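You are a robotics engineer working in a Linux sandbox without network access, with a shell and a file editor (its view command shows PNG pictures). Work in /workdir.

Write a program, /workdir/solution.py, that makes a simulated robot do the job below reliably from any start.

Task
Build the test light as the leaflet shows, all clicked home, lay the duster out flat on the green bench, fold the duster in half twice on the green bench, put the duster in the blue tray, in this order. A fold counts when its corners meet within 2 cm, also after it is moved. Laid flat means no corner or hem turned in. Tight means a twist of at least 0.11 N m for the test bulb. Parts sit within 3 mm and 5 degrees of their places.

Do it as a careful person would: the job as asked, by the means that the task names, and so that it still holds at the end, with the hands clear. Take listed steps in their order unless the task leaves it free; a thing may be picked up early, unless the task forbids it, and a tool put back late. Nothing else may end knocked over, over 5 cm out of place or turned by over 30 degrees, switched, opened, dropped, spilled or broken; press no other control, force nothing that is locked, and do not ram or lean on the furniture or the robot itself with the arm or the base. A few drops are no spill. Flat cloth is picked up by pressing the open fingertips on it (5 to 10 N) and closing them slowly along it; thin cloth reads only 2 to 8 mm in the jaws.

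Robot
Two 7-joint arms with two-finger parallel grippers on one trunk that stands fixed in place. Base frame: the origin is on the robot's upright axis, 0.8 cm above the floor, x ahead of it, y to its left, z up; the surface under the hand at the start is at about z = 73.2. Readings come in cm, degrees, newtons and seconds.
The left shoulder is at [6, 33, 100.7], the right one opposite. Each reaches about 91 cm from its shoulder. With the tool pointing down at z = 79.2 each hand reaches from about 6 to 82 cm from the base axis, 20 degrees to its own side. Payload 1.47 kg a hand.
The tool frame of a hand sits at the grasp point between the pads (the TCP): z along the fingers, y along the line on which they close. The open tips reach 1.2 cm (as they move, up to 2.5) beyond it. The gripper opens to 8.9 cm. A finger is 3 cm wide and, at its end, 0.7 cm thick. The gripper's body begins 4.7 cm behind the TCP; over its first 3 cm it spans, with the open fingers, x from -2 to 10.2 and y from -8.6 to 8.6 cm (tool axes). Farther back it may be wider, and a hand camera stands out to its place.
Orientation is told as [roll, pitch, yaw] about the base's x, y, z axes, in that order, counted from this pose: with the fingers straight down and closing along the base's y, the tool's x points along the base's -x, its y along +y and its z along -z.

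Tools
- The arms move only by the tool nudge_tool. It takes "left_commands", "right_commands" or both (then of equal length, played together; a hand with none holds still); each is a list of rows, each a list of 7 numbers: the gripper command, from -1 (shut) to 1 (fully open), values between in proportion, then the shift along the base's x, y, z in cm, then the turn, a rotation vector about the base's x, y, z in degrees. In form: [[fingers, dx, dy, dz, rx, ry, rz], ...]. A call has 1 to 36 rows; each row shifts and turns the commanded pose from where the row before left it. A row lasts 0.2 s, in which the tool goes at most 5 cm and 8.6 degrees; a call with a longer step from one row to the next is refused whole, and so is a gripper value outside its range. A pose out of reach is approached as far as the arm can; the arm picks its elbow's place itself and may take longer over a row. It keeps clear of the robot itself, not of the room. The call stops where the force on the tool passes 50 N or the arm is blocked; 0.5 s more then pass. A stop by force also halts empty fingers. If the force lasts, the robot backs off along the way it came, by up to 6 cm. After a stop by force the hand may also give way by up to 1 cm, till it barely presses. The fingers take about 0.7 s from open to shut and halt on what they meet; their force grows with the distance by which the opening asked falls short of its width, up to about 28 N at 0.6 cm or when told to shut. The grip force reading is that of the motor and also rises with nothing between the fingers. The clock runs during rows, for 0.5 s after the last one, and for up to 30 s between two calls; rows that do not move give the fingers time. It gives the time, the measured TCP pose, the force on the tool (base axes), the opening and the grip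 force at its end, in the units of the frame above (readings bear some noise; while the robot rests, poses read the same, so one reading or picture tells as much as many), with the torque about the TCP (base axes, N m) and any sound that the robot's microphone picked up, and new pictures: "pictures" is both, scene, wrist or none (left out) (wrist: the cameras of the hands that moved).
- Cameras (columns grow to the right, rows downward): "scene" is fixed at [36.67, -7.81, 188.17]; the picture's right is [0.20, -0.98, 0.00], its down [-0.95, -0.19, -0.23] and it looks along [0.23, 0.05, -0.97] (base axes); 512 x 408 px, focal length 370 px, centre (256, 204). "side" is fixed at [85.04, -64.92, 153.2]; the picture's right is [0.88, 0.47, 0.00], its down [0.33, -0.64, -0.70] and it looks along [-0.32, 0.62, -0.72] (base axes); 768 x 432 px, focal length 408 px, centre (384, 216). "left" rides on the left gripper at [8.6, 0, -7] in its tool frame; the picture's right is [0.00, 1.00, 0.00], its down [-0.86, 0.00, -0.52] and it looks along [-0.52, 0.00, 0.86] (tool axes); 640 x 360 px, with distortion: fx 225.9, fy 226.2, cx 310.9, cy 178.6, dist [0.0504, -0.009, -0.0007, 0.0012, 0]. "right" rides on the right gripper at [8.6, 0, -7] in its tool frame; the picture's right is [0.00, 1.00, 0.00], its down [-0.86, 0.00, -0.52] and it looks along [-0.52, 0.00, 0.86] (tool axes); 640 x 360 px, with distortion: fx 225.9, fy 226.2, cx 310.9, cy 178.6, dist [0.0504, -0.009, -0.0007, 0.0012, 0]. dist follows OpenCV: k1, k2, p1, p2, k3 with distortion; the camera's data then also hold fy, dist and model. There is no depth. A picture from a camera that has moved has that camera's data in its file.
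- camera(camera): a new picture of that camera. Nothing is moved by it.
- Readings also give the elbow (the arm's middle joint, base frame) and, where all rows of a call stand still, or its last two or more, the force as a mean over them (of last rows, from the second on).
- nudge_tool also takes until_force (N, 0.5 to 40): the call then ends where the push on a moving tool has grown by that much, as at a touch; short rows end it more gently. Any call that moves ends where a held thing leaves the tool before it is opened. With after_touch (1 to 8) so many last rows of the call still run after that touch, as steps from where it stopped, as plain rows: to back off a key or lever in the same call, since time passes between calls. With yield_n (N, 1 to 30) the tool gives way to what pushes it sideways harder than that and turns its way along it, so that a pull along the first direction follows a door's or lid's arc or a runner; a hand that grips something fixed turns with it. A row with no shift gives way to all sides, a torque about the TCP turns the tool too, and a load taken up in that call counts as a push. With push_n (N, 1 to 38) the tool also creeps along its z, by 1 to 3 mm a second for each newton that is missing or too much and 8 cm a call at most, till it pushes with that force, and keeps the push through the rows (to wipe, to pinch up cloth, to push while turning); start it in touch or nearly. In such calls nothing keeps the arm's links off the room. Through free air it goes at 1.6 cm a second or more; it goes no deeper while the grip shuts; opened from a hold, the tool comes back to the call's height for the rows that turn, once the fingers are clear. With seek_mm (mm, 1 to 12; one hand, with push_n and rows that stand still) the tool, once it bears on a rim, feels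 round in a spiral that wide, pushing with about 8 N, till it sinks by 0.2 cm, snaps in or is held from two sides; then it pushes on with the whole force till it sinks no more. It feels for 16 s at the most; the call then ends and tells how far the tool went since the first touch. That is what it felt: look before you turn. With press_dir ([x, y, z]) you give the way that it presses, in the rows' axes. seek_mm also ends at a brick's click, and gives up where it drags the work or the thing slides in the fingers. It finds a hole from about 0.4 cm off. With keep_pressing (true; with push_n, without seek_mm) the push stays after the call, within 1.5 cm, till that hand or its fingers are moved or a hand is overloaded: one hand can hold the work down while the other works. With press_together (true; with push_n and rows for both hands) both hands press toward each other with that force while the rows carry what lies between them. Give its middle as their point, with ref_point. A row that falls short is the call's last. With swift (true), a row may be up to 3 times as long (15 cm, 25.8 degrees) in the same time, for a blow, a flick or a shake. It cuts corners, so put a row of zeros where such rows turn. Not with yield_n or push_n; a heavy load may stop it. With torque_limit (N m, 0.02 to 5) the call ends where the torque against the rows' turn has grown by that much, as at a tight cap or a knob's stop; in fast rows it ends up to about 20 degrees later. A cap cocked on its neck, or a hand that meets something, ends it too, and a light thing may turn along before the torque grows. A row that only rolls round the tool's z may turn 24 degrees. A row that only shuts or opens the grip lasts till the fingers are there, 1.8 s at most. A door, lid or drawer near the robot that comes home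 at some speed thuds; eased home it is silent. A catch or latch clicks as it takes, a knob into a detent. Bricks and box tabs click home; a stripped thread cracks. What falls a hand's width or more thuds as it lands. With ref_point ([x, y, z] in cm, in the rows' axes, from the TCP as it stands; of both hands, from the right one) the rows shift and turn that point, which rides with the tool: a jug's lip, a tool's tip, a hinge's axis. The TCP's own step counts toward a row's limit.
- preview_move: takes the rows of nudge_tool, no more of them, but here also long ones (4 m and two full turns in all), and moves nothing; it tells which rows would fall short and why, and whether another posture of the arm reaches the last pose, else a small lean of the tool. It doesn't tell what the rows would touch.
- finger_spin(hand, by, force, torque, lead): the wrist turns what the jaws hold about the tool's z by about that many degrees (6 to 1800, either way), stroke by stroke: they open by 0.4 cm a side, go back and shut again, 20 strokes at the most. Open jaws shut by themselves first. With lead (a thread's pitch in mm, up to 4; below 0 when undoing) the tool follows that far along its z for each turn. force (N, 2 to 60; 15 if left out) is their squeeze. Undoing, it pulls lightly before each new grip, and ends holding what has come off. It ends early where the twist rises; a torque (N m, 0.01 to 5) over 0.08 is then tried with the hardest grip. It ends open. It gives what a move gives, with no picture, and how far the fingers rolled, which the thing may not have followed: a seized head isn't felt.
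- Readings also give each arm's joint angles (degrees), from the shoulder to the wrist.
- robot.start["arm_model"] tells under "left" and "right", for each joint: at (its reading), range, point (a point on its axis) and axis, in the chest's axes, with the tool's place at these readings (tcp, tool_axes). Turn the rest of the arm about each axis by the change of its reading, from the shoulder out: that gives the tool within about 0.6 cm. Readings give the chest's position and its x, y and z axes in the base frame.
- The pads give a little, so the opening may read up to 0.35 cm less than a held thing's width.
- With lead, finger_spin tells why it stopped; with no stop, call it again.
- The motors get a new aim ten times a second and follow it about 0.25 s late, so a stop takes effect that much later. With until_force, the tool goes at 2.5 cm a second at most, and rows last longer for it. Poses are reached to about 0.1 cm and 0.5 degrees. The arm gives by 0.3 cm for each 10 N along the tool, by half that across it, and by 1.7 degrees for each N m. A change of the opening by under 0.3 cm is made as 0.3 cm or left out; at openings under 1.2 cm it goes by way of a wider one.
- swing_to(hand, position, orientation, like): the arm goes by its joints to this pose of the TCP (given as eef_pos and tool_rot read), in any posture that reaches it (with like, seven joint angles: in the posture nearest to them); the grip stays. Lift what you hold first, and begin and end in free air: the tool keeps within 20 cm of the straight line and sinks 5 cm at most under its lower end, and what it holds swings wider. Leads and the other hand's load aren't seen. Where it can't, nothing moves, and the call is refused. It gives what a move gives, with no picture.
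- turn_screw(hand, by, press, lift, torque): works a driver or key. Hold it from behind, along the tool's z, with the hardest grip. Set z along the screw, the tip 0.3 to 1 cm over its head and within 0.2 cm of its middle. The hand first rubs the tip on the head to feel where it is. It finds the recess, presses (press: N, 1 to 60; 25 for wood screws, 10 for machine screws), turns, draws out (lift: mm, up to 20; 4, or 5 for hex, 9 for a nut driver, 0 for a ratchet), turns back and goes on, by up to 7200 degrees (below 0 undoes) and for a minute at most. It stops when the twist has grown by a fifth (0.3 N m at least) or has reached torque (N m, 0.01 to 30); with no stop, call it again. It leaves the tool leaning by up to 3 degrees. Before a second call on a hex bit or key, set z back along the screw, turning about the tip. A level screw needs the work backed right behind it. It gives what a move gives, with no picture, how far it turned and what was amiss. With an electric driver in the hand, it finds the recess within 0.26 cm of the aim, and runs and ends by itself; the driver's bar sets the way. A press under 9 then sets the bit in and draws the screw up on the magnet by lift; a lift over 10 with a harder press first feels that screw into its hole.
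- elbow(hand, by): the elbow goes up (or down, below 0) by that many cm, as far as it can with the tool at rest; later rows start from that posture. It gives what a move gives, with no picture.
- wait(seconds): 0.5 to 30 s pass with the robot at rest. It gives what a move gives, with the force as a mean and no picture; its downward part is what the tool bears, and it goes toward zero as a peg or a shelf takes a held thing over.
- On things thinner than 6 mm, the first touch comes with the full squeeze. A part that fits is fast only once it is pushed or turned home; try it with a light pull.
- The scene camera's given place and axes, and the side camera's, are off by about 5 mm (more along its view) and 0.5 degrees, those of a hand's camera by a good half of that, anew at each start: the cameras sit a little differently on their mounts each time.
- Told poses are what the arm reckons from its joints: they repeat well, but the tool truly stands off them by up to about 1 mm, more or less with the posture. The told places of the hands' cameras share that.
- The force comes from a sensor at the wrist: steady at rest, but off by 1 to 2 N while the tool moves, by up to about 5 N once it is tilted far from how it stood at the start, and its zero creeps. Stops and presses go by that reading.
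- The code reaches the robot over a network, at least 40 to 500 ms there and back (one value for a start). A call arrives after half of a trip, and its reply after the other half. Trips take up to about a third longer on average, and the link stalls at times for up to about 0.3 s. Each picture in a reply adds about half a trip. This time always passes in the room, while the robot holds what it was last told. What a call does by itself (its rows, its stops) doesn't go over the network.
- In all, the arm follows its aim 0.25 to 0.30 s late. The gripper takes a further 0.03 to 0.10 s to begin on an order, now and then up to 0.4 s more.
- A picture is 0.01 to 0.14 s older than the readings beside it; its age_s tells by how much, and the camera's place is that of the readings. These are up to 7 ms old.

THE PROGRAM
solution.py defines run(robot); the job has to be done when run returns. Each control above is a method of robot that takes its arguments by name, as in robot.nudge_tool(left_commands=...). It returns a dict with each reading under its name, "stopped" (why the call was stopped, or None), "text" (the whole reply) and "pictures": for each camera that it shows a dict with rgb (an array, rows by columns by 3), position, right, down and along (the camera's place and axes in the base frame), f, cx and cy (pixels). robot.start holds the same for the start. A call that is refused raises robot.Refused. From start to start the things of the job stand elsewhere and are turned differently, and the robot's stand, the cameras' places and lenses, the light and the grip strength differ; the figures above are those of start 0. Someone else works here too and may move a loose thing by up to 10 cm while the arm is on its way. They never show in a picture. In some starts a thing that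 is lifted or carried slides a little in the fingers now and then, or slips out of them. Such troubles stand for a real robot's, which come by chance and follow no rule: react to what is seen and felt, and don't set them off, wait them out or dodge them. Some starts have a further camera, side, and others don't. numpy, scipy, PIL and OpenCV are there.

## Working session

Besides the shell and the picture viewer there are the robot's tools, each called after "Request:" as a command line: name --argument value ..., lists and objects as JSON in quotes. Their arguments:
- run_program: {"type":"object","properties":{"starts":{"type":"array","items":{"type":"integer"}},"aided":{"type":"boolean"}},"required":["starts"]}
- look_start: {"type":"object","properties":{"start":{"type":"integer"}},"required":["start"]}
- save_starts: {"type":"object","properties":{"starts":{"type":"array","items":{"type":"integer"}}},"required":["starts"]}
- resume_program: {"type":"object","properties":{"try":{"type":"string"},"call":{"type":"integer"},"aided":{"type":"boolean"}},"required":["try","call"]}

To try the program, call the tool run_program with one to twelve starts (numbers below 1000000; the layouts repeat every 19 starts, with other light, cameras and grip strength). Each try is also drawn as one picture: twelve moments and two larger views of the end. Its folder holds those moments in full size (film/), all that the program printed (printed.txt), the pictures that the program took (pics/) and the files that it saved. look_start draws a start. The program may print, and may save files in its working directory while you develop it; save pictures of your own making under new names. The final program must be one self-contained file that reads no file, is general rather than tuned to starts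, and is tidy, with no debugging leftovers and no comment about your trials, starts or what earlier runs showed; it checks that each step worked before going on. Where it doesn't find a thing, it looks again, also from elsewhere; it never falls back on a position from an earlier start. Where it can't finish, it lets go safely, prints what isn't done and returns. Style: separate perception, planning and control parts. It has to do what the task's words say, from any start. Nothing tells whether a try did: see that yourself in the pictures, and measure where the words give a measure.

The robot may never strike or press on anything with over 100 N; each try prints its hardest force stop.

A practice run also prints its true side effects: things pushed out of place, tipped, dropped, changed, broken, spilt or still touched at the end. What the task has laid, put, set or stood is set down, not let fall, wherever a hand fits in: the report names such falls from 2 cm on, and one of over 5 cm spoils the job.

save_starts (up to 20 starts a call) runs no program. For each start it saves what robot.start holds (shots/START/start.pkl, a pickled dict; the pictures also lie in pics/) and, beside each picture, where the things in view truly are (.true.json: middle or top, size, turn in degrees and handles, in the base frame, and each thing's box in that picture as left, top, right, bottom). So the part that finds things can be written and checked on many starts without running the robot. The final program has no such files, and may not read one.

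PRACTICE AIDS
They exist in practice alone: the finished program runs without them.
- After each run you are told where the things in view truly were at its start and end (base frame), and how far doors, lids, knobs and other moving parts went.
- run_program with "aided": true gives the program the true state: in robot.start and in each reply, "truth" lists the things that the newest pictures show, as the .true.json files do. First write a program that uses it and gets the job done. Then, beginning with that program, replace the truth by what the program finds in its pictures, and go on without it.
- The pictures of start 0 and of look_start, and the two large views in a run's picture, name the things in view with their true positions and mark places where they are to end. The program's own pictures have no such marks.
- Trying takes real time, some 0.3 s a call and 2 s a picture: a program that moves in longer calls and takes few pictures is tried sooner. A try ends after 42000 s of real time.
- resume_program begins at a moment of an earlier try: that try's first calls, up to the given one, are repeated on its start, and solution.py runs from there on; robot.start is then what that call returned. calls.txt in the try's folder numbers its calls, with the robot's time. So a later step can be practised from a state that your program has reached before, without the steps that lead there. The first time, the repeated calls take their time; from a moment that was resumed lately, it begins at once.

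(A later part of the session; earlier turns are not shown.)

View /workdir/m.png

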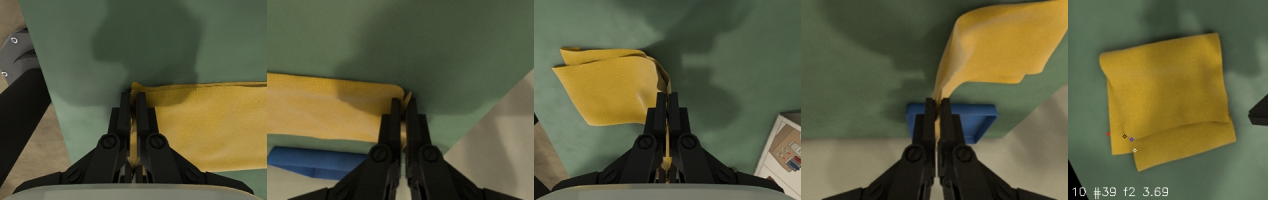

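```bash
cd /workdir && wc -l src/*.py && cat src/55_fold.py
```

```text
   112 src/00_head.py
   169 src/10_models.py
   118 src/20_view.py
    65 src/24_board.py
    90 src/26_parts.py
    82 src/28_bench.py
    77 src/30_cloth.py
    62 src/40_arm.py
   148 src/45_space.py
   219 src/50_grasp.py
   165 src/55_fold.py
   236 src/60_hand.py
    96 src/70_cell.py
   257 src/75_build.py
   171 src/80_duster.py
    25 src/90_run.py
  2092 total
def cloth_poses(space, hand, tips, attitudes, opening, leans=0.0, margin=0.5):
    """The easiest poses that bring the fingertips' lowest edge through the points, or None, and their cost.

    `attitudes` offers an azimuth, a lean and a cost for the whole way; `leans` adds a lean for each point.
    Off the surface, the hand leans further where that eases its reach.
    """
    best, lowest, easings = None, np.inf, np.array([0, 8, -8, 16, -16, 26, -26, 38])
    leans = leans + easings[:, None, None] * heading(hand.outward(tips)) * (tips[:, 2:] > 1.5)
    for azimuth, lean, cost in sorted(attitudes, key=lambda offer: offer[2]):
        if cost >= lowest:
            break
        rotations = np.array([[attitude(azimuth, lean + more) for more in row] for row in leans])
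        to_middle = UP * np.abs(rotations[..., 2, :1]) + at_height(lean / max(length(lean), 12), 0)
        poses = tips_at(tips + PAD_HALF_WIDTH * to_middle, rotations, opening)
        costs = space.strain(hand, poses.reshape(-1, 4, 4)).reshape(poses.shape[:2]) + np.abs(easings)[:, None] / 12
        poses = poses[np.argmin(costs, 0), np.arange(len(tips))]
        cost += costs.min(0).sum() / 2
        gap = space.clearance(poses, opening).min() if cost < lowest else 0
        if gap > margin and cost + 3 * max(1.2 - gap, 0) < lowest:
            best, lowest = poses, cost + 3 * max(1.2 - gap, 0)
    return best, lowest


def pinch_attitudes(*sides):
    """Attitudes with the camera on one of these sides and both fingertips at the same height."""
    return [(bearing(side), side * lean, abs(lean) / 4) for side in sides for lean in (0, 7, -7, 14, -14, 21, -21, 28)]


def plan_tug(space, hand, duster, way, goal):
    """Poses that press on the duster's corner that points that way, and drag it to the goal or as near as is clear."""
    liking = duster.points @ unit(way) + 10 * duster.sharpness
    for _ in range(6):
        index = np.argmax(liking)
        start = duster.points[index] + 1.4 * duster.inward[index]
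        liking[length(duster.points - start) < 2.5] = -np.inf
        outward = heading(hand.outward(start))
        attitudes = [(bearing(goal - start) + flip + angle, outward * lean, abs(angle) / 30 + abs(lean) / 8)
                     for flip in (0, 180) for angle in (0, 30, -30, 60, -60, 90) for lean in (0, 12, -12, 24, -24, 36)]
        for share in (1, 0.9, 0.8, 0.6):
            way_along = np.linspace(start, start + share * (goal - start), 6)
            tips = at_height(way_along[[0, *range(6), -1]], [7] + [PRESS_HEIGHT] * 6 + [7])
            poses, _ = cloth_poses(space, hand, tips, attitudes, TUG_OPENING, margin=0.8)
            if poses is not None:
                return poses[[0, 1, -2, -1]]
    raise Mishap("there is no room to drag it")


@dataclass
class Lay:
    """How hands pinch up the duster and lay it down again. Each station has a pose for each hand."""

    hands: tuple
    stations: np.ndarray
    along: np.ndarray
    width: float
    cost: float
    hem: np.ndarray = None


def easiest(lays):
    return min(filter(None, lays), key=lambda lay: lay.cost, default=None)


@dataclass
class Nip:
    """How the fingers pinch a hem: their opening, their distances from that hem and from the side, and their push."""

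    width: float
    tail: float
    inset: float
    push: float
    top: float


NIPS = [Nip(3.2, -0.4, 1.6, 6, 0.3), Nip(4.4, -0.5, 1.4, 8, 0.6)]


def plan_lay(scene, space, hands, held, free, nip):
    """Both hands lift the duster by the `held` hem, lay its lower half down and bring that hem back over it. Or None."""
    along, left, reach = unit((free - held).sum(0)), unit(held[0] - held[1]), nip.tail + nip.width
    hang, land, best = DUSTER_SIDE - reach, HEM_RUN + reach - 0.6, None
    runs, heights = np.transpose([(0, hang + 2.8), (0, hang + 1.5), (4, hang - 0.8), (8, hang - 3.7), (15.5, hang - 12.5),
                                  (land, F1[0]), (land, nip.top + 0.2), (land + 4, 6)])
    for start in (2, -1, 5, -4, 8, 11):
        line = held + (nip.tail + nip.width / 2) * unit(free - held)
        swept = np.linspace(*line, 15)[:, None] + (start + np.arange(18)[:, None]) * along
        room = min(space.tree.query(at_height(swept, 0.5))[0].min(), swept[..., 0].min() - scene.low[0] - 1)
        stations, cost = [], abs(start - 2) / 6 + max(2 - room, 0) if room > 0.3 else np.inf
        for hand, inward, end in zip(hands, (-left, left), line):
            if cost < (best.cost if best else np.inf):
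                tips = end + (nip.inset - 0.7 * (hand.side == "right" and nip.top > 0.5)) * inward + np.outer([0, start / 3, *(start + runs)], along)
                apart = [(bearing(-inward), inward * lean, 0) for lean in ((0,) if hand.side == "left" else (19,))]
                attitudes = pinch_attitudes(left) if length(held[0] - held[1]) > 22 else apart
                poses, effort = cloth_poses(space, hand, at_height(tips, [PRESS_HEIGHT, 11, *heights]), attitudes, nip.width,
                                            np.outer([F1[2]] + [0] * 9, along))
                stations, cost = stations + [poses], cost + effort
        if cost < (best.cost if best else np.inf):
            best = Lay(hands, np.stack(stations, 1), along, nip.width, cost, line + (start + HEM_RUN) * along)
    return best


def plan_first_fold(scene, space, hands, corners):
    return easiest(plan_lay(scene, space, hands, *hems, NIPS[0]) for hems in (corners, corners[::-1]))


def folding_place(scene, hands):
    """Where between the board and the tray the open duster is easiest to fold, even if it lies a little askew."""
    space, square = scene.space(), np.array([[(-1, 1), (-1, -1)], [(1, 1), (1, -1)]]) * DUSTER_SIDE / 2
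    roomiest = np.array([scene.low[0] + 21, (BOARD_SIZE[1] / 2 + scene.tray[1, 3] - TRAY_SIDE / 2) / 2])
    best, lowest = roomiest, np.inf
    for offset in (0, -2, 3, -4, 6):
        place = roomiest + (offset, 0)
        if abs(offset) < lowest:
            lays = [plan_first_fold(scene, space, hands, square @ turn(UP * yaw)[:2, :2] + place) for yaw in (-8, 8)]
            cost = abs(offset) + sum(lay.cost if lay else 30 for lay in lays)
            if cost < lowest:
                best, lowest = place, cost
    return best


def plan_carry(scene, hand, middle, pinch, along, way, yaws):
    """The easiest way to pinch up the duster and draw it over a wall of the tray, whose rim combs its hems back. Or None.

    The fingers close in the direction `along`, and the hand swivels that to one of the `yaws`.
    `way` lists a run from the tray's middle, a height and a backward lean for each station.
    """
    space, (runs, heights, leans), lays = scene.space(), np.transpose(way), []
    left = heading(bearing(along) + 90)
    for side in (left, -left):
        tips = at_height([pinch, pinch], [PRESS_HEIGHT, heights[0]])
        lift, cost = cloth_poses(space, hand, tips, pinch_attitudes(side), PLEAT_WIDTH)
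        for yaw in yaws if lift is not None else ():
            swivel = wrap(yaw - bearing(along))
            lane = scene.tray[:2, 3] + (pinch - middle) @ left * heading(yaw + 90)
            held = (*azimuth_and_lean(turn(UP * swivel) @ lift[0, :3, :3]), cost + abs(swivel) / 60)
            poses, total = cloth_poses(space, hand, at_height(lane + np.outer(runs, heading(yaw)), heights), [held],
                                       PLEAT_WIDTH, np.outer(leans, -heading(yaw)))
            if poses is not None:
                lays.append(Lay((hand,), np.concatenate([lift, poses])[:, None], heading(yaw), PLEAT_WIDTH, total))
    return easiest(lays)


def plan_second_fold(scene, hand, duster, folds):
    """One hand lifts the strip by its middle until both halves hang, and lays them down together beside the tray."""
    yaws, hang = bearing(scene.tray[:3, 0]) + np.arange(0, 360, 90), (DUSTER_SIDE - PLEAT_WIDTH) / 2
    yaw = yaws[np.argmax(heading(yaws) @ (duster.middle - scene.tray[:2, 3]))]
    to_crease, along = duster.axes(folds[0])
    along = along * np.sign(along @ heading(yaw))
    middle = duster.corners().mean((0, 1))
    way = [(5, hang + 5.2, 0), (5, hang + 2.2, 0), (9.5, hang + 1.5, 0), (13.5, hang - 0.2, 0), (17, 7.3, 8),
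           (20.5, 3.5, 21), (24, 1.2, 30), (27.5, 6, 20)]
    return plan_carry(scene, hand, middle, middle - F2[0] * to_crease - F2[1] * along, along, way, [yaw])


def plan_stow(scene, hand, duster, folds):
    """One hand lifts the folded duster beside its first crease, and lays it in the tray with its hems trailing."""
    along, to_crease = (duster.axes(fold)[0] for fold in folds)
    way = [(-13.5, 11.5, 0), (-13.5, 8, 0), (-10, 7.2, 0), (-7, 5.8, 0), (-4, 4.2, 0), (-1, 2.6, 0), (3, 1, 0)]
    return plan_carry(scene, hand, duster.middle, duster.middle + ST[0] * along - ST[1] * to_crease, along, way,
                      bearing(scene.tray[:3, 0]) + np.arange(0, 360, 90))


F1, F2, ST = [2.3, 3], [1.2, 0.15, 8], [2.2, 1.5, 12]
```

```bash
cd /workdir && cat src/80_duster.py && cat src/30_cloth.py
```

```text
class Folder:
    """Lays the duster out flat, folds it twice and puts it in the tray. It looks at the duster before each step."""

    TUGS = np.array([(1, 1), (-1, -1), (1, -1), (-1, 1)])

    def __init__(self, cell):
        self.cell, self.scene, self.hand = cell, cell.scene, cell.use(cell.left)
        self.folds, self.tugs = [], 0
        self.survey()
        self.place = self.last_seen = folding_place(self.scene, cell.hands)

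    def survey(self):
        """Looks over the bench between the board and the wall."""
        views, wall = [], self.scene.high[1]
        for x, y in ((0, 8), (14, 27), (-10, 30), (-3, wall - 15), (8, wall - 20), (-12, wall - 20)):
            try:
                views.append(self.cell.look(self.hand, slab(24, 24, 0, 1) + (x, y, 0), 34))
                if len(views) > 3:
                    return self.scene.update_tray(views)
            except Mishap as mishap:
                print(f"Looking for the tray: {mishap}.")
        raise Failure("the blue tray is nowhere to be seen")

    def finish(self):
        for _ in self.cell.rounds(45):
            try:
                duster = self.look()
                if not is_folded(duster, self.folds):
                    self.folds = []
                    self.spread(duster)
                elif not self.folds:
                    self.fold_first(duster)
                elif len(self.folds) == 1:
                    self.fold_second(duster)
                elif not self.is_in_tray(duster.points):
                    self.stow(duster)
                else:
                    return
            except Mishap as mishap:
                print(f"The duster: {mishap}; looking again.")
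                for hand in self.cell.hands:
                    hand.let_go()
        raise Failure("the duster won't take its shape")

    def is_in_tray(self, places):
        return np.abs(apply(inverse(self.scene.tray), at_height(places, 0))).max() < TRAY_SIDE / 2

    def level(self):
        """The height of the duster's outline."""
        return 0.15 + 0.2 * len(self.folds) + TRAY_FLOOR * self.is_in_tray(self.last_seen)

    def look(self):
        """The duster's whole outline, from above the place where it should be or else from wherever it is found."""
        hand, side = self.cell.use(self.hand), (34, 30, 19)[len(self.folds)]
        elsewhere = iter([self.place, self.scene.tray[:2, 3], (10, 10), (-10, 10), (15, 40)])
        area, views = slab(side, side, 0, 0) + at_height(self.last_seen, 0), []
        for _ in range(9):
            views.append(self.cell.look(hand, area, 5 + side))
            duster = Outline.find(views, "yellow", self.level(), (self.scene.low[0] - 4, -10), (30, self.scene.high[1]))
            if not duster:
                area = slab(side, side, 0, 0) + at_height(next(elsewhere, self.place), 0)
            elif len(duster.hidden):
                area = at_height(duster.hidden[::8, None] + 2 * self.TUGS, 0).reshape(-1, 3)
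            else:
                self.last_seen = duster.middle
                return duster
        raise Failure("the duster is nowhere to be seen")

    def check_unmoved(self, hand, duster):
        hand.rest()
        if not duster.is_seen_in(hand.view(), "yellow", self.level()):
            raise Mishap("it has moved")

    def spread(self, duster):
        """Drags the next corner out; what trails behind it is drawn flat."""
        way = self.TUGS[self.tugs % 4]
        self.tugs += 1
        self.tug(duster, way, self.place + way * (16.5, 13.5))

    def tug(self, duster, way, goal):
        hand, space = self.hand, self.scene.space()
        above, start, end, clear = plan_tug(space, hand, duster, way, np.maximum(goal, self.scene.low + 1.7))
        hand.travel(space, above, TUG_OPENING)
        hand.move(start, step=2.5)
        count = int(length((end - start)[:3, 3]) / 2) + 1
        steps = [np.zeros(3)] * 3 + [(end - start)[:3, 3] / count] * count
        Team(hand).play([[hand.row(np.eye(4), pose_of(step))] for step in steps], push=4)
        hand.move(raised(hand.pose, 2), clear, step=3)
        self.last_seen = self.place

    def fold_first(self, duster):
        """Folds the flat duster with both hands, or drags it toward its place if they can't do that where it is."""
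        lay = plan_first_fold(self.scene, self.scene.space(), self.cell.hands, duster.corners())
        if not lay:
            goals = self.place + self.TUGS * DUSTER_SIDE / 2
            lags = [goal @ way - (duster.points @ way).max() for goal, way in zip(goals, self.TUGS)]
            return self.tug(duster, self.TUGS[np.argmax(lags)], goals[np.argmax(lags)])
        self.fold(duster, lay, NIPS[0])

    def fold(self, duster, lay, nip):
        """The duster is swung along briskly as it lands, so that its lower end trails. The fingers spread their pleats."""
        team = self.pinch(duster, lay, nip.push, (0.1, 1.3))
        team.move(*lay.stations[1:4], step=2.5)
        team.move(*lay.stations[4:6], step=4.99)
        team.move(lay.stations[6], step=1.8)
        over, down, clear = pose_of(at_height(self.find_hem(team, lay, nip), 0)) @ lay.stations[7:]
        team.move(over, down, step=1.5)
        self.folds.append(lay.along)
        self.last_seen = lay.hem.mean(0) + lay.along * DUSTER_SIDE / 4
        team.fingers(1.3, 2.5, 4, 5.5, lay.width * 1.8)
        team.move(raised(down, 3), step=1.5)
        pats = [shifted(down, at_height(run * lay.along, rise)) for run in (3, 1.5, 0) for rise in (2, 0.3, -0.25, -0.26, 2)]
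        team.move(*pats, clear, opening=1.3, step=1.5)

    def find_hem(self, team, lay, nip):
        """How far off the plan the hem that is on the bench lies, for each hand."""
        self.hand.rest()
        outline = Outline.find([hand.view() for hand in team.hands], "yellow", 0.15, lay.hem.min(0) - 12, lay.hem.max(0) + 12)
        corners = [outline and outline.corner_near(place, unit(place - lay.hem.mean(0)) - lay.along) for place in lay.hem]
        if any(corner is None for corner in corners):
            raise Mishap("it doesn't lie as it should")
        offsets = corners - lay.hem
        share = 1 - 2 * nip.inset / length(lay.hem[0] - lay.hem[1])
        return offsets.mean(0) + np.outer((offsets - offsets.mean(0)) @ lay.along, lay.along) * share

    def fold_second(self, duster):
        lay = plan_second_fold(self.scene, self.hand, duster, self.folds)
        if not lay:
            raise Failure("there is no room for the second fold")
        team = self.pinch(duster, lay, F2[2], (0.1, 0.62))
        team.move(*lay.stations[1:-1], step=2.2)
        self.folds.append(lay.along)
        self.last_seen = lay.stations[-2, 0, :2, 3] - 6 * lay.along
        team.fingers(1.3, 1.7, 2.1, 2.5, 3, slide=at_height(0.6 * lay.along, 0.35))
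        team.move(lay.stations[-1], opening=3)

    def stow(self, duster):
        lay = plan_stow(self.scene, self.hand, duster, self.folds)
        if not lay:
            raise Failure("the tray is out of reach")
        team = self.pinch(duster, lay, ST[2], (0.4, 0.8))
        team.move(*lay.stations[1:], step=2.2)
        self.last_seen = self.scene.tray[:2, 3]
        team.fingers(0, 0, *np.linspace(1.3, lay.width, 6), push=6)
        team.move([raised(self.hand.pose, 6)], opening=lay.width, step=2)

    def pinch(self, duster, lay, push, thickness, slide=(0, 0, 0)):
        """Pinches up a pleat with each hand. Its thickness tells whether all layers are cleanly in the fingers."""
        space = self.scene.space()
        for hand, pose in zip(lay.hands, lay.stations[0]):
            self.cell.parked = [other for other in self.cell.parked if other is not hand]
            hand.travel(space, raised(pose, 5), lay.width)
        self.check_unmoved(self.hand, duster)
        waiting = dict(zip(lay.hands, lay.stations[0]))
        for offset in (0, 0.3, -0.3, 0.55, -0.55):
            team = Team(*waiting)
            team.move([shifted(pose, offset * pose[:3, 1]) for pose in waiting.values()], step=2.5)
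            team.fingers(lay.width, lay.width, *np.linspace(lay.width, 1.2, 7), 0, 0, slide=slide, push=push)
            waiting = {hand: pose for hand, pose in waiting.items() if not thickness[0] < hand.opening < thickness[1]}
            if not waiting:
                return Team(*lay.hands)
            if len(lay.hands) > 1:
                Team(*lay.hands).fingers(1.3, 2.5, 4, 4)
                Team(*lay.hands).move([raised(hand.pose, 4) for hand in lay.hands], step=2)
                break
            team = Team(*waiting)
            team.fingers(*np.linspace(1.3, lay.width, 6), push=push)
            team.move([raised(pose, 2.5) for pose in waiting.values()], opening=lay.width)
        raise Mishap("it can't be pinched")


class Outline:
    """The outline of the duster or the tray, seen from above."""

    CELL = 0.125

    def __init__(self, places, patch, seen):
        contour = max(cv2.findContours(patch.astype(np.uint8), cv2.RETR_EXTERNAL, cv2.CHAIN_APPROX_NONE)[0], key=len)[:, 0]
        disc = (length(grid((-2.5, -2.5), (2.5, 2.5), self.CELL)) <= 2.5).astype(np.float32)
        edge = contour[:, 1], contour[:, 0]
        self.points, self.middle, self.area = places[edge], places[patch].mean(0), patch.sum() * self.CELL ** 2
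        self.hidden = self.points[~ndimage.binary_erosion(seen, iterations=4, border_value=1)[edge]]
        sums = cv2.filter2D(at_height(places, 1) * patch[..., None], -1, disc / disc.sum())[edge]
        self.sharpness = 1 - 2 * sums[:, 2]
        self.inward = unit(sums[:, :2] / sums[:, 2:] - self.points)
        self.yaw = cv2.minAreaRect(self.points.astype(np.float32))[2]

    @classmethod
    def find(cls, views, colour, height, low, high):
        """The largest patch of that colour within the rectangle, or None."""
        places = grid(low, high, cls.CELL)
        points = at_height(places, height)
        own = sum(view.sample(view.colours[colour], points) for view in views)
        seen = sum(view.sample(view.unhidden, points) for view in views)
        patches, count = ndimage.label(ndimage.binary_opening(own > 0.5 * seen))
        sizes = np.bincount(patches.ravel())[1:] * cls.CELL ** 2
        if not count or sizes.max() < 40:
            return None
        return cls(places, ndimage.binary_fill_holes(patches == np.argmax(sizes) + 1), seen > 0.5)

    def axes(self, direction=(1, 0)):
        """The direction of the sides that is nearest to the given one, and the one to the left of it."""
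        yaw = self.yaw + 90 * np.round((bearing(direction) - self.yaw) / 90)
        return heading(np.array([yaw, yaw + 90]))

    def corners(self, direction=(1, 0)):
        """The corners as seen along that direction, indexed [behind or ahead, left or right]."""
        diagonals = np.array([[(-1, 1), (-1, -1)], [(1, 1), (1, -1)]]) @ self.axes(direction)
        return self.points[np.argmax(diagonals @ self.points.T, -1)]

    def corner_near(self, place, direction):
        """The corner within 9 cm of the place that points in that direction, or None."""
        near = self.points[length(self.points - place) < 9]
        return near[np.argmax(near @ direction)] if len(near) else None

    def spans(self, direction=(1, 0)):
        """Where the outline begins and ends along that direction, from its middle, in six lanes from left to right."""
        along, across = self.axes(direction) @ (self.points - self.middle).T
        lanes = np.linspace(across.max() - 2.2, across.min() + 2.2, 6)
        return np.array([np.percentile(along[np.abs(across - lane) < 0.5], (25, 75)) for lane in lanes])

    def is_seen_in(self, view, colour, height):
        """Whether the view shows the outline where it was."""
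        inside, outside = (at_height(self.points + self.inward * depth, height) for depth in (0.7, -0.9))
        wrong = view.sample(view.colours["green"], inside) + view.sample(view.colours[colour], outside)
        return wrong.sum() < 0.25 * view.sample(view.unhidden, inside).sum() + 1


def is_flat(duster):
    """Whether the duster has its full size everywhere and four sharp corners."""
    if duster.area < 0.945 * DUSTER_SIDE ** 2:
        return False
    widths = np.diff([duster.spans(axis) for axis in duster.axes()])
    sharpness = [duster.sharpness[length(duster.points - corner) < 0.6].max() for corner in duster.corners().reshape(4, 2)]
    return widths.min() > 0.955 * DUSTER_SIDE and min(sharpness) > 0.33


def is_folded(duster, folds):
    """Whether the duster has the shape that the folds give it; each is the direction in which its crease lies."""
    if not folds:
        return is_flat(duster)
    sizes = np.array([DUSTER_SIDE / 2, DUSTER_SIDE / len(folds)])
    if abs(duster.area / sizes.prod() - 1) > 0.2:
        return False
    excess = np.diff([duster.spans(axis) for axis in duster.axes(folds[0])])[..., 0] - sizes[:, None]
    return excess.min() > -2 and excess.max() < 2
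```

```bash
cd /workdir && cat src/60_hand.py && cat src/70_cell.py && cat src/90_run.py && cat src/00_head.py
```

```text
# ======================================================================================
# Control
# ======================================================================================


class Link:
    """The connection to the robot; it keeps the newest readings and the sounds of catches."""

    def __init__(self, robot):
        self.robot, self.reading, self.sounds = robot, robot.start, []

    def call(self, name, **arguments):
        try:
            reply = getattr(self.robot, name)(**arguments)
        except self.robot.Refused as refusal:
            raise Refusal(f"{name} was refused: {refusal}") from None
        if "left_eef_pos" in reply:
            self.reading = reply
        heard = " ".join(line for line in reply["text"].splitlines() if line.startswith("heard"))
        self.sounds += re.findall("snap|pop", heard.replace("click", "snap"))
        return reply


class Team:
    """One hand, or both in step. Stations and rows are lists with an entry for each hand."""

    def __init__(self, *hands):
        self.hands, self.link = hands, hands[0].link

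    def play(self, rows, push=0, **options):
        """Plays the rows, pressing down with that push, and tells why they were stopped, if they were."""
        if push:
            options.update(push_n=push, press_dir=[0, 0, -1])
        for first in range(0, len(rows), 36):
            commands = {f"{hand.side}_commands": list(own) for hand, own in zip(self.hands, zip(*rows[first:first + 36]))}
            stop = self.link.call("nudge_tool", **commands, **options)["stopped"]
            for hand in self.hands if stop or push else ():
                hand.commanded = None
            if stop:
                return stop
        return ""

    def move(self, *stations, opening=None, step=4.5, **options):
        """Sets the opening, then moves straight through the stations. An unasked stop is a mishap.

        The move goes on if a held thing seems to be lost, since that is also felt when the fingertips leave a surface.
        """
        for _ in range(4):
            path = [[hand.aim for hand in self.hands]] * (1 + any(opening not in (None, hand.asked) for hand in self.hands))
            for station in stations:
                legs = list(zip(self.hands, path[-1], station))
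                count = max(len(hand.way(start, end, step)) for hand, start, end in legs)
                path += zip(*(hand.way(start, end, step, count) for hand, start, end in legs))
            for hand, end in zip(self.hands, path[-1]):
                hand.commanded = hand.frame @ end
            stop = self.play([[hand.row(start, end, opening) for hand, start, end in zip(self.hands, *pair)]
                              for pair in zip(path, path[1:])], **options)
            if "left the tool" not in stop:
                break
            misses = length(np.array(path)[..., :3, 3] - [hand.pose[:3, 3] for hand in self.hands]).sum(1)
            stations = path[np.argmin(misses[:-1]) + 1:]
        if stop and not ("until_force" in options and "asked" in stop):
            raise Mishap(stop)
        return stop

    def fingers(self, *openings, slide=(0, 0, 0), **options):
        """Drives the fingers through the openings, a row each. The hands slide by so much for each cm that they open."""
        for hand in self.hands if any(slide) else ():
            hand.commanded = None
        shifts = np.outer(np.diff([self.hands[0].asked, *openings]), slide)
        return self.play([[hand.row(np.eye(4), pose_of(shift), opening) for hand in self.hands]
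                          for opening, shift in zip(openings, shifts)], **options)


class Hand:
    """Moves one hand and takes pictures with its camera, all in the work frame."""

    def __init__(self, link, side):
        self.link, self.side = link, side
        self.arm = Arm(link.robot.start, side)
        self.frame = np.eye(4)
        self.asked = FULL_OPENING
        self.told_mount = inverse(self.pose) @ View.told_pose(link.robot.start["pictures"][side])
        self.mount = self.told_mount
        self.commanded, self.is_calibrated = None, False
        self.force_zero = self.torque_zero = np.zeros(3)

    def read(self, name):
        return np.array(self.link.reading[f"{self.side}_{name}"])

    @property
    def pose(self):
        rotation = Rotation.from_euler("xyz", self.read("tool_rot"), degrees=True).as_matrix() @ TOOL_DOWN
        return inverse(self.frame) @ pose_of(self.read("eef_pos"), rotation)

    @property
    def aim(self):
        """The pose that the next row starts from."""
        if self.commanded is not None and length(self.commanded[:3, 3] - self.read("eef_pos")) < 0.25:
            return inverse(self.frame) @ self.commanded
        return self.pose

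    @property
    def opening(self):
        return float(self.read("gripper_width"))

    @property
    def shoulder(self):
        return apply(inverse(self.frame), self.arm.shoulder)

    def outward(self, point):
        return bearing(np.asarray(point)[..., :2] - self.shoulder[:2])

    def way(self, start, end, step, least=1):
        """Poses from start to end, turning the wrist the way round that keeps it off its stops."""
        ends = []
        for pose in (start, end):
            (azimuth, lean), middle = azimuth_and_lean(pose), self.outward(pose[:3, 3])
            ends.append(np.r_[pose[:3, 3], middle + wrap(azimuth - middle), lean])
        change = ends[1] - ends[0]
        count = int(np.ceil(max(least, length(change[:3]) / step, (abs(change[3]) + length(change[4:])) / 8.4)))
        return [pose_of(s[:3], attitude(s[3], s[4:])) for s in np.linspace(*ends, count + 1)[1:]]

    def row(self, start, end, opening=None):
        """One row of a move, in the robot's axes."""
        if opening is not None:
            self.asked = opening
        shift = self.frame[:3, :3] @ (end[:3, 3] - start[:3, 3])
        twist = self.frame[:3, :3] @ turn_vector(end[:3, :3] @ start[:3, :3].T)
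        return [float(v) for v in (np.clip(2 * self.asked / FULL_OPENING - 1, -1, 1), *shift, *twist)]

    def move(self, *stations, **options):
        return Team(self).move(*([station] for station in stations), **options)

    def fingers(self, *openings, **options):
        return Team(self).fingers(*openings, **options)

    def nudge(self, shift=(0, 0, 0), twist=(0, 0, 0), count=1, **options):
        """Shifts and turns the commanded pose by so much in all, in `count` rows."""
        step = pose_of(np.divide(shift, count), turn(np.divide(twist, count)))
        if self.commanded is not None:
            before = inverse(self.frame) @ self.commanded
            self.commanded = self.frame @ pose_of(before[:3, 3] + shift, turn(twist) @ before[:3, :3])
        return Team(self).play([[self.row(np.eye(4), step)]] * count, **options)

    def swing(self, pose, posture):
        """Goes to the pose by the joints."""
        target, self.commanded = self.frame @ pose, None
        angles = Rotation.from_matrix(target[:3, :3] @ TOOL_DOWN).as_euler("xyz", degrees=True)
        reply = self.link.call("swing_to", hand=self.side, position=target[:3, 3].tolist(),
                               orientation=angles.tolist(), like=posture.tolist())
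        if reply["stopped"]:
            raise Mishap(reply["stopped"])
        self.commanded = target

    def travel(self, space, goal, opening=None, load=None):
        """Goes to the goal by a way that is clear of the obstacles, and arrives with that opening."""
        try:
            self.follow(space, space.route(self, goal, opening or self.opening, load, direct=True), load)
        except Refusal:
            self.follow(space, space.route(self, goal, opening or self.opening, load, direct=False), load)
        if not np.allclose(self.aim, goal) or opening not in (None, self.asked):
            self.move(goal, opening=opening, step=2.5)

    def follow(self, space, stops, load):
        """Goes up to the first stop and swings on to the others, or goes there straight if the swing is refused."""
        if not np.allclose(stops[0][0], self.aim):
            self.move(stops[0][0], step=3)
        for pose, posture in stops[1:]:
            try:
                self.swing(pose, posture)
            except Refusal:
                straight = self.arm.follow(self.read("joint angles"), self.frame @ np.array(self.way(self.aim, pose, 2)))
                if not space.passable(self, straight, self.opening, 1.2, load):
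                    raise
                self.move(pose)
                if length((self.pose - pose)[:3, 3]) > 1:
                    raise

    def rest(self):
        """Lets the arm settle in free air, and takes the force felt there as zero."""
        self.link.call("wait", seconds=0.5)
        self.force_zero, self.torque_zero = self.read("wrist_force"), self.read("ft_torque")

    @property
    def force(self):
        return (self.read("wrist_force") - self.force_zero) @ self.frame[:3, :3]

    @property
    def twist(self):
        """The torque that resists a clockwise turn."""
        return (self.read("ft_torque") - self.torque_zero)[2]

    def touch(self, pose, beyond, doubt=np.inf, force=3.0, step=0.2):
        """Goes down slowly to the pose and a little beyond, and tells how far above the pose something was touched.

        The force reading wavers in motion, so a touch more than `doubt` above the pose counts only if it repeats.
        """
        before = np.inf
        while True:
            self.move(raised(pose, -beyond), step=step, until_force=force)
            height = self.pose[2, 3] - pose[2, 3]
            if height < doubt or height > before - 0.1:
                return height
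            before = height

    def bear(self, force, until=lambda: False):
        """Pushes straight down with that force, in steps that allow for the arm's give."""
        for _ in range(12):
            felt = self.force
            if until() or abs(force - felt[2]) < 2 and length(felt[:2]) < 2.5:
                return
            arm = self.pose[:3, 3] - self.shoulder
            give = (length(arm[:2]) * UP - arm[2] * unit(arm * [1, 1, 0])) * length(arm[:2]) / ARM_STIFFNESS
            change = np.clip(force - felt[2], -18, 9 if felt[2] < 16 else 4)
            self.nudge(at_height(felt / 30, 0) - give * change, count=3)

    def let_go(self):
        """Sets down whatever the hand may hold, opens it a little and lifts it clear."""
        if self.asked == 0 and self.opening > 0.12:
            self.rest()
            self.touch(raised(self.pose, -self.pose[2, 3]), 0, doubt=0, step=0.5)
            self.fingers(*[self.opening + 1.3] * 2)
        if self.pose[2, 3] < 13:
            self.move(raised(self.pose, 3), step=1)

    def camera_model(self):
        """The hand's camera in the tool frame, with the fingers open."""
        return View(self.link.robot.start["pictures"][self.side], self.mount, np.eye(4), FULL_OPENING)

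    def view(self):
        picture = self.link.call("camera", camera=self.side)["pictures"][self.side]
        tool = inverse(self.frame) @ View.told_pose(picture) @ inverse(self.told_mount)
        return View(picture, tool @ self.mount, tool, self.opening)


class Workcell:
    """Both hands at the bench, with what they have seen of it. One hand works while the other is parked."""

    def __init__(self, link):
        self.link = link
        self.left, self.right = self.hands = Hand(link, "left"), Hand(link, "right")
        self.scene, self.parked = None, []

    def other(self, hand):
        return self.right if hand is self.left else self.left

    def rounds(self, count):
        """Counts the rounds of a step, as long as there is time for the job."""
        for number in range(count):
            if self.link.reading["clock"] > TIME_LIMIT:
                raise Failure("the job takes too long")
            yield number

    def find_bench(self):
        """Finds the board roughly, which sets the work frame, and parks both hands."""
        for shift in ((0, 0, 0), (-6, 0, 4), (14, 0, 0)):
            for hand in self.hands if any(shift) else ():
                hand.move(shifted(hand.aim, shift))
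            picture = self.link.call("camera", camera="scene")["pictures"]["scene"]
            views = [hand.view() for hand in self.hands] + [View(picture, View.told_pose(picture))]
            frame, share = find_board(views, (15, -65), (100, 65), USUAL_BENCH_HEIGHT + np.arange(-3, 4), range(-45, 46, 3), 0.5)
            if share > 0.45:
                break
        else:
            raise Failure("the test light's board is nowhere to be seen")
        for hand, view in zip(self.hands, views):
            hand.frame, view.tool = frame, inverse(frame) @ view.tool
        for view in views:
            view.pose = inverse(frame) @ view.pose
        self.scene = Scene(views)
        for hand in (self.right, self.left):
            self.park(hand)

    def park(self, hand):
        if hand not in self.parked:
            space = self.scene.space()
            hand.travel(space, space.parking(hand))
            self.parked.append(hand)

    def use(self, hand):
        """Gets the other hand out of the way and this one ready."""
        self.park(self.other(hand))
        self.parked = [self.other(hand)]
        for attempt in range(3):
            if not hand.is_calibrated:
                try:
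                    self.calibrate(hand, attempt)
                except Mishap as mishap:
                    print(f"Finding the board with the {hand.side} hand: {mishap}")
        if not hand.is_calibrated:
            raise Failure("the board can't be measured")
        return hand

    def look(self, hand, points, distance, direction=UP, roll=None):
        """A view of the points through the hand's camera."""
        space = self.scene.space()
        hand.travel(space, space.viewpoint(hand, points, distance, direction, roll), FULL_OPENING)
        hand.rest()
        return hand.view()

    def calibrate(self, hand, attempt):
        """Measures the board's place for this hand, and its camera's mount, from two far and five near views."""
        top, outward = BOARD[1::2], hand.outward((0, 0)) + 50 * attempt
        views = [self.look(hand, top * [2, 1.5, 1], 29, roll=-40 + 30 * attempt)]
        board, share = find_board(views, (-22, -28), (22, 28), [0], range(-8, 9), 0.25)
        if share < 0.35:
            raise Mishap("the board isn't where it seemed to be")
        hand.frame, views[0].tool = hand.frame @ board, inverse(board) @ views[0].tool
        for distance, roll, side, slant in ((28, 40, 180, 0.35), (17, 110, 90, 0.5), (17, 55, 180, 0.5), (17, 0, 0, 0),
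                                            (17, -55, -90, 0.5), (17, -110, 180, 0.5)):
            views.append(self.look(hand, top, distance, at_height(heading(outward + side) * slant, 1), roll))
        board, hand.mount = calibrate(views, hand.told_mount)
        hand.frame, hand.is_calibrated = hand.frame @ board, True
        if not self.other(hand).is_calibrated:
            self.other(hand).frame = hand.frame

    def survey(self, hand, wide=False):
        """Looks the bench over for the loose parts and the clutter."""
        xs, ys = ((-13, 3, 18), (-26, -4, 18, 38)) if wide else ((-11, 12), (-9, 15))
        patches = [slab(20, 30, 0, 1) + (x, y, 0) for row, x in enumerate(xs) for y in ys[::1 - 2 * (row % 2)]]
        views = []
        for patch in patches:
            try:
                views.append(self.look(hand, patch, 27))
            except Mishap as mishap:
                print(f"Looking the bench over: {mishap}")
        if not views:
            raise Mishap("the bench can't be looked over")
        self.scene.update(views, (-30, ys[0] - 17), (xs[-1] + 12, ys[-1] + 17))


def do_job(cell, to_do):
    """Works through the job and strikes each finished step off the list."""
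    cell.find_bench()
    cell.use(cell.left)
    builder = Builder(cell)
    for part in KIT:
        builder.fit(part)
        to_do.pop(0)
    Folder(cell).finish()
    to_do.pop(0)


def run(robot):
    cell = Workcell(Link(robot))
    to_do = [f"fit the {part.name}" for part in KIT] + ["lay the duster flat, fold it twice and put it in the tray"]
    try:
        do_job(cell, to_do)
    except (Failure, Mishap) as trouble:
        print(f"Stopped because {trouble}. Not done: {'; '.join(to_do)}.")
    for hand in cell.hands if cell.scene else ():
        try:
            hand.let_go()
            cell.park(hand)
        except Mishap as mishap:
            print(f"The {hand.side} hand isn't parked: {mishap}.")
"""Build the test light, lay the duster flat, fold it twice and put it in the tray.

Lengths are in cm and angles in degrees. Poses are 4x4 matrices. All planning is done in the
work frame: its origin lies on the bench top under the middle of the test light's board,
x points to the back of the bench, y to the left and z up.
"""
import itertools
import re
from dataclasses import dataclass
from functools import cached_property

import cv2
import numpy as np
from scipy import ndimage, optimize
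from scipy.spatial import ConvexHull, cKDTree
from scipy.spatial.transform import Rotation

# ======================================================================================
# Geometry
# ======================================================================================

UP = np.array([0.0, 0.0, 1.0])
TOOL_DOWN = np.diag([-1.0, 1.0, -1.0])


class Failure(Exception):
    """A step of the job can't be finished."""


class Mishap(Exception):
    """One action went wrong; the step may look again and go on."""


class Refusal(Mishap):
    """The robot refused a call and moved nothing."""


def unit(v):
    v = np.asarray(v, float)
    return v / np.maximum(np.linalg.norm(v, axis=-1, keepdims=True), 1e-12)


def length(v):
    return np.linalg.norm(v, axis=-1)


def wrap(angle):
    return (angle + 180) % 360 - 180


def bearing(v):
    v = np.asarray(v)
    return np.degrees(np.arctan2(v[..., 1], v[..., 0]))


def heading(angle):
    a = np.radians(angle)
    return np.stack([np.cos(a), np.sin(a)], -1)


def at_height(xy, z):
    xy = np.asarray(xy, float)[..., :2]
    return np.concatenate([xy, np.zeros_like(xy[..., :1]) + np.asarray(z)[..., None]], -1)


def turn(vector):
    return Rotation.from_rotvec(np.asarray(vector, float), degrees=True).as_matrix()


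def turn_vector(rotation):
    return Rotation.from_matrix(rotation).as_rotvec(degrees=True)


def pose_of(position=(0, 0, 0), rotation=np.eye(3)):
    position, rotation = np.asarray(position, float), np.asarray(rotation, float)
    pose = np.zeros(np.broadcast_shapes(position.shape[:-1], rotation.shape[:-2]) + (4, 4))
    pose[..., :3, :3], pose[..., :3, 3], pose[..., 3, 3] = rotation, position, 1
    return pose


def inverse(pose):
    return np.linalg.inv(pose)


def apply(pose, points):
    return np.asarray(points, float) @ pose[:3, :3].T + pose[:3, 3]


def shifted(pose, offset):
    return pose_of(offset) @ pose


def raised(pose, dz):
    return shifted(pose, UP * dz)


def attitude(azimuth, lean=(0, 0)):
    """Tool rotation: the camera side faces `azimuth`, the fingers lean by the level vector `lean`."""
    return turn([lean[1], -lean[0], 0]) @ turn(UP * (azimuth + 180)) @ TOOL_DOWN


def azimuth_and_lean(rotation):
    axis = rotation[:3, 2]
    lean = unit(axis[:2]) * np.degrees(np.arctan2(length(axis[:2]), -axis[2]))
    return bearing(turn([-lean[1], lean[0], 0]) @ rotation[:3, 0]), lean


def grid(low, high, step):
    """Points of a level raster, indexed [x, y]."""
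    return np.stack(np.meshgrid(*(np.arange(a, b + step / 2, step) for a, b in zip(low, high)), indexing="ij"), -1)
```

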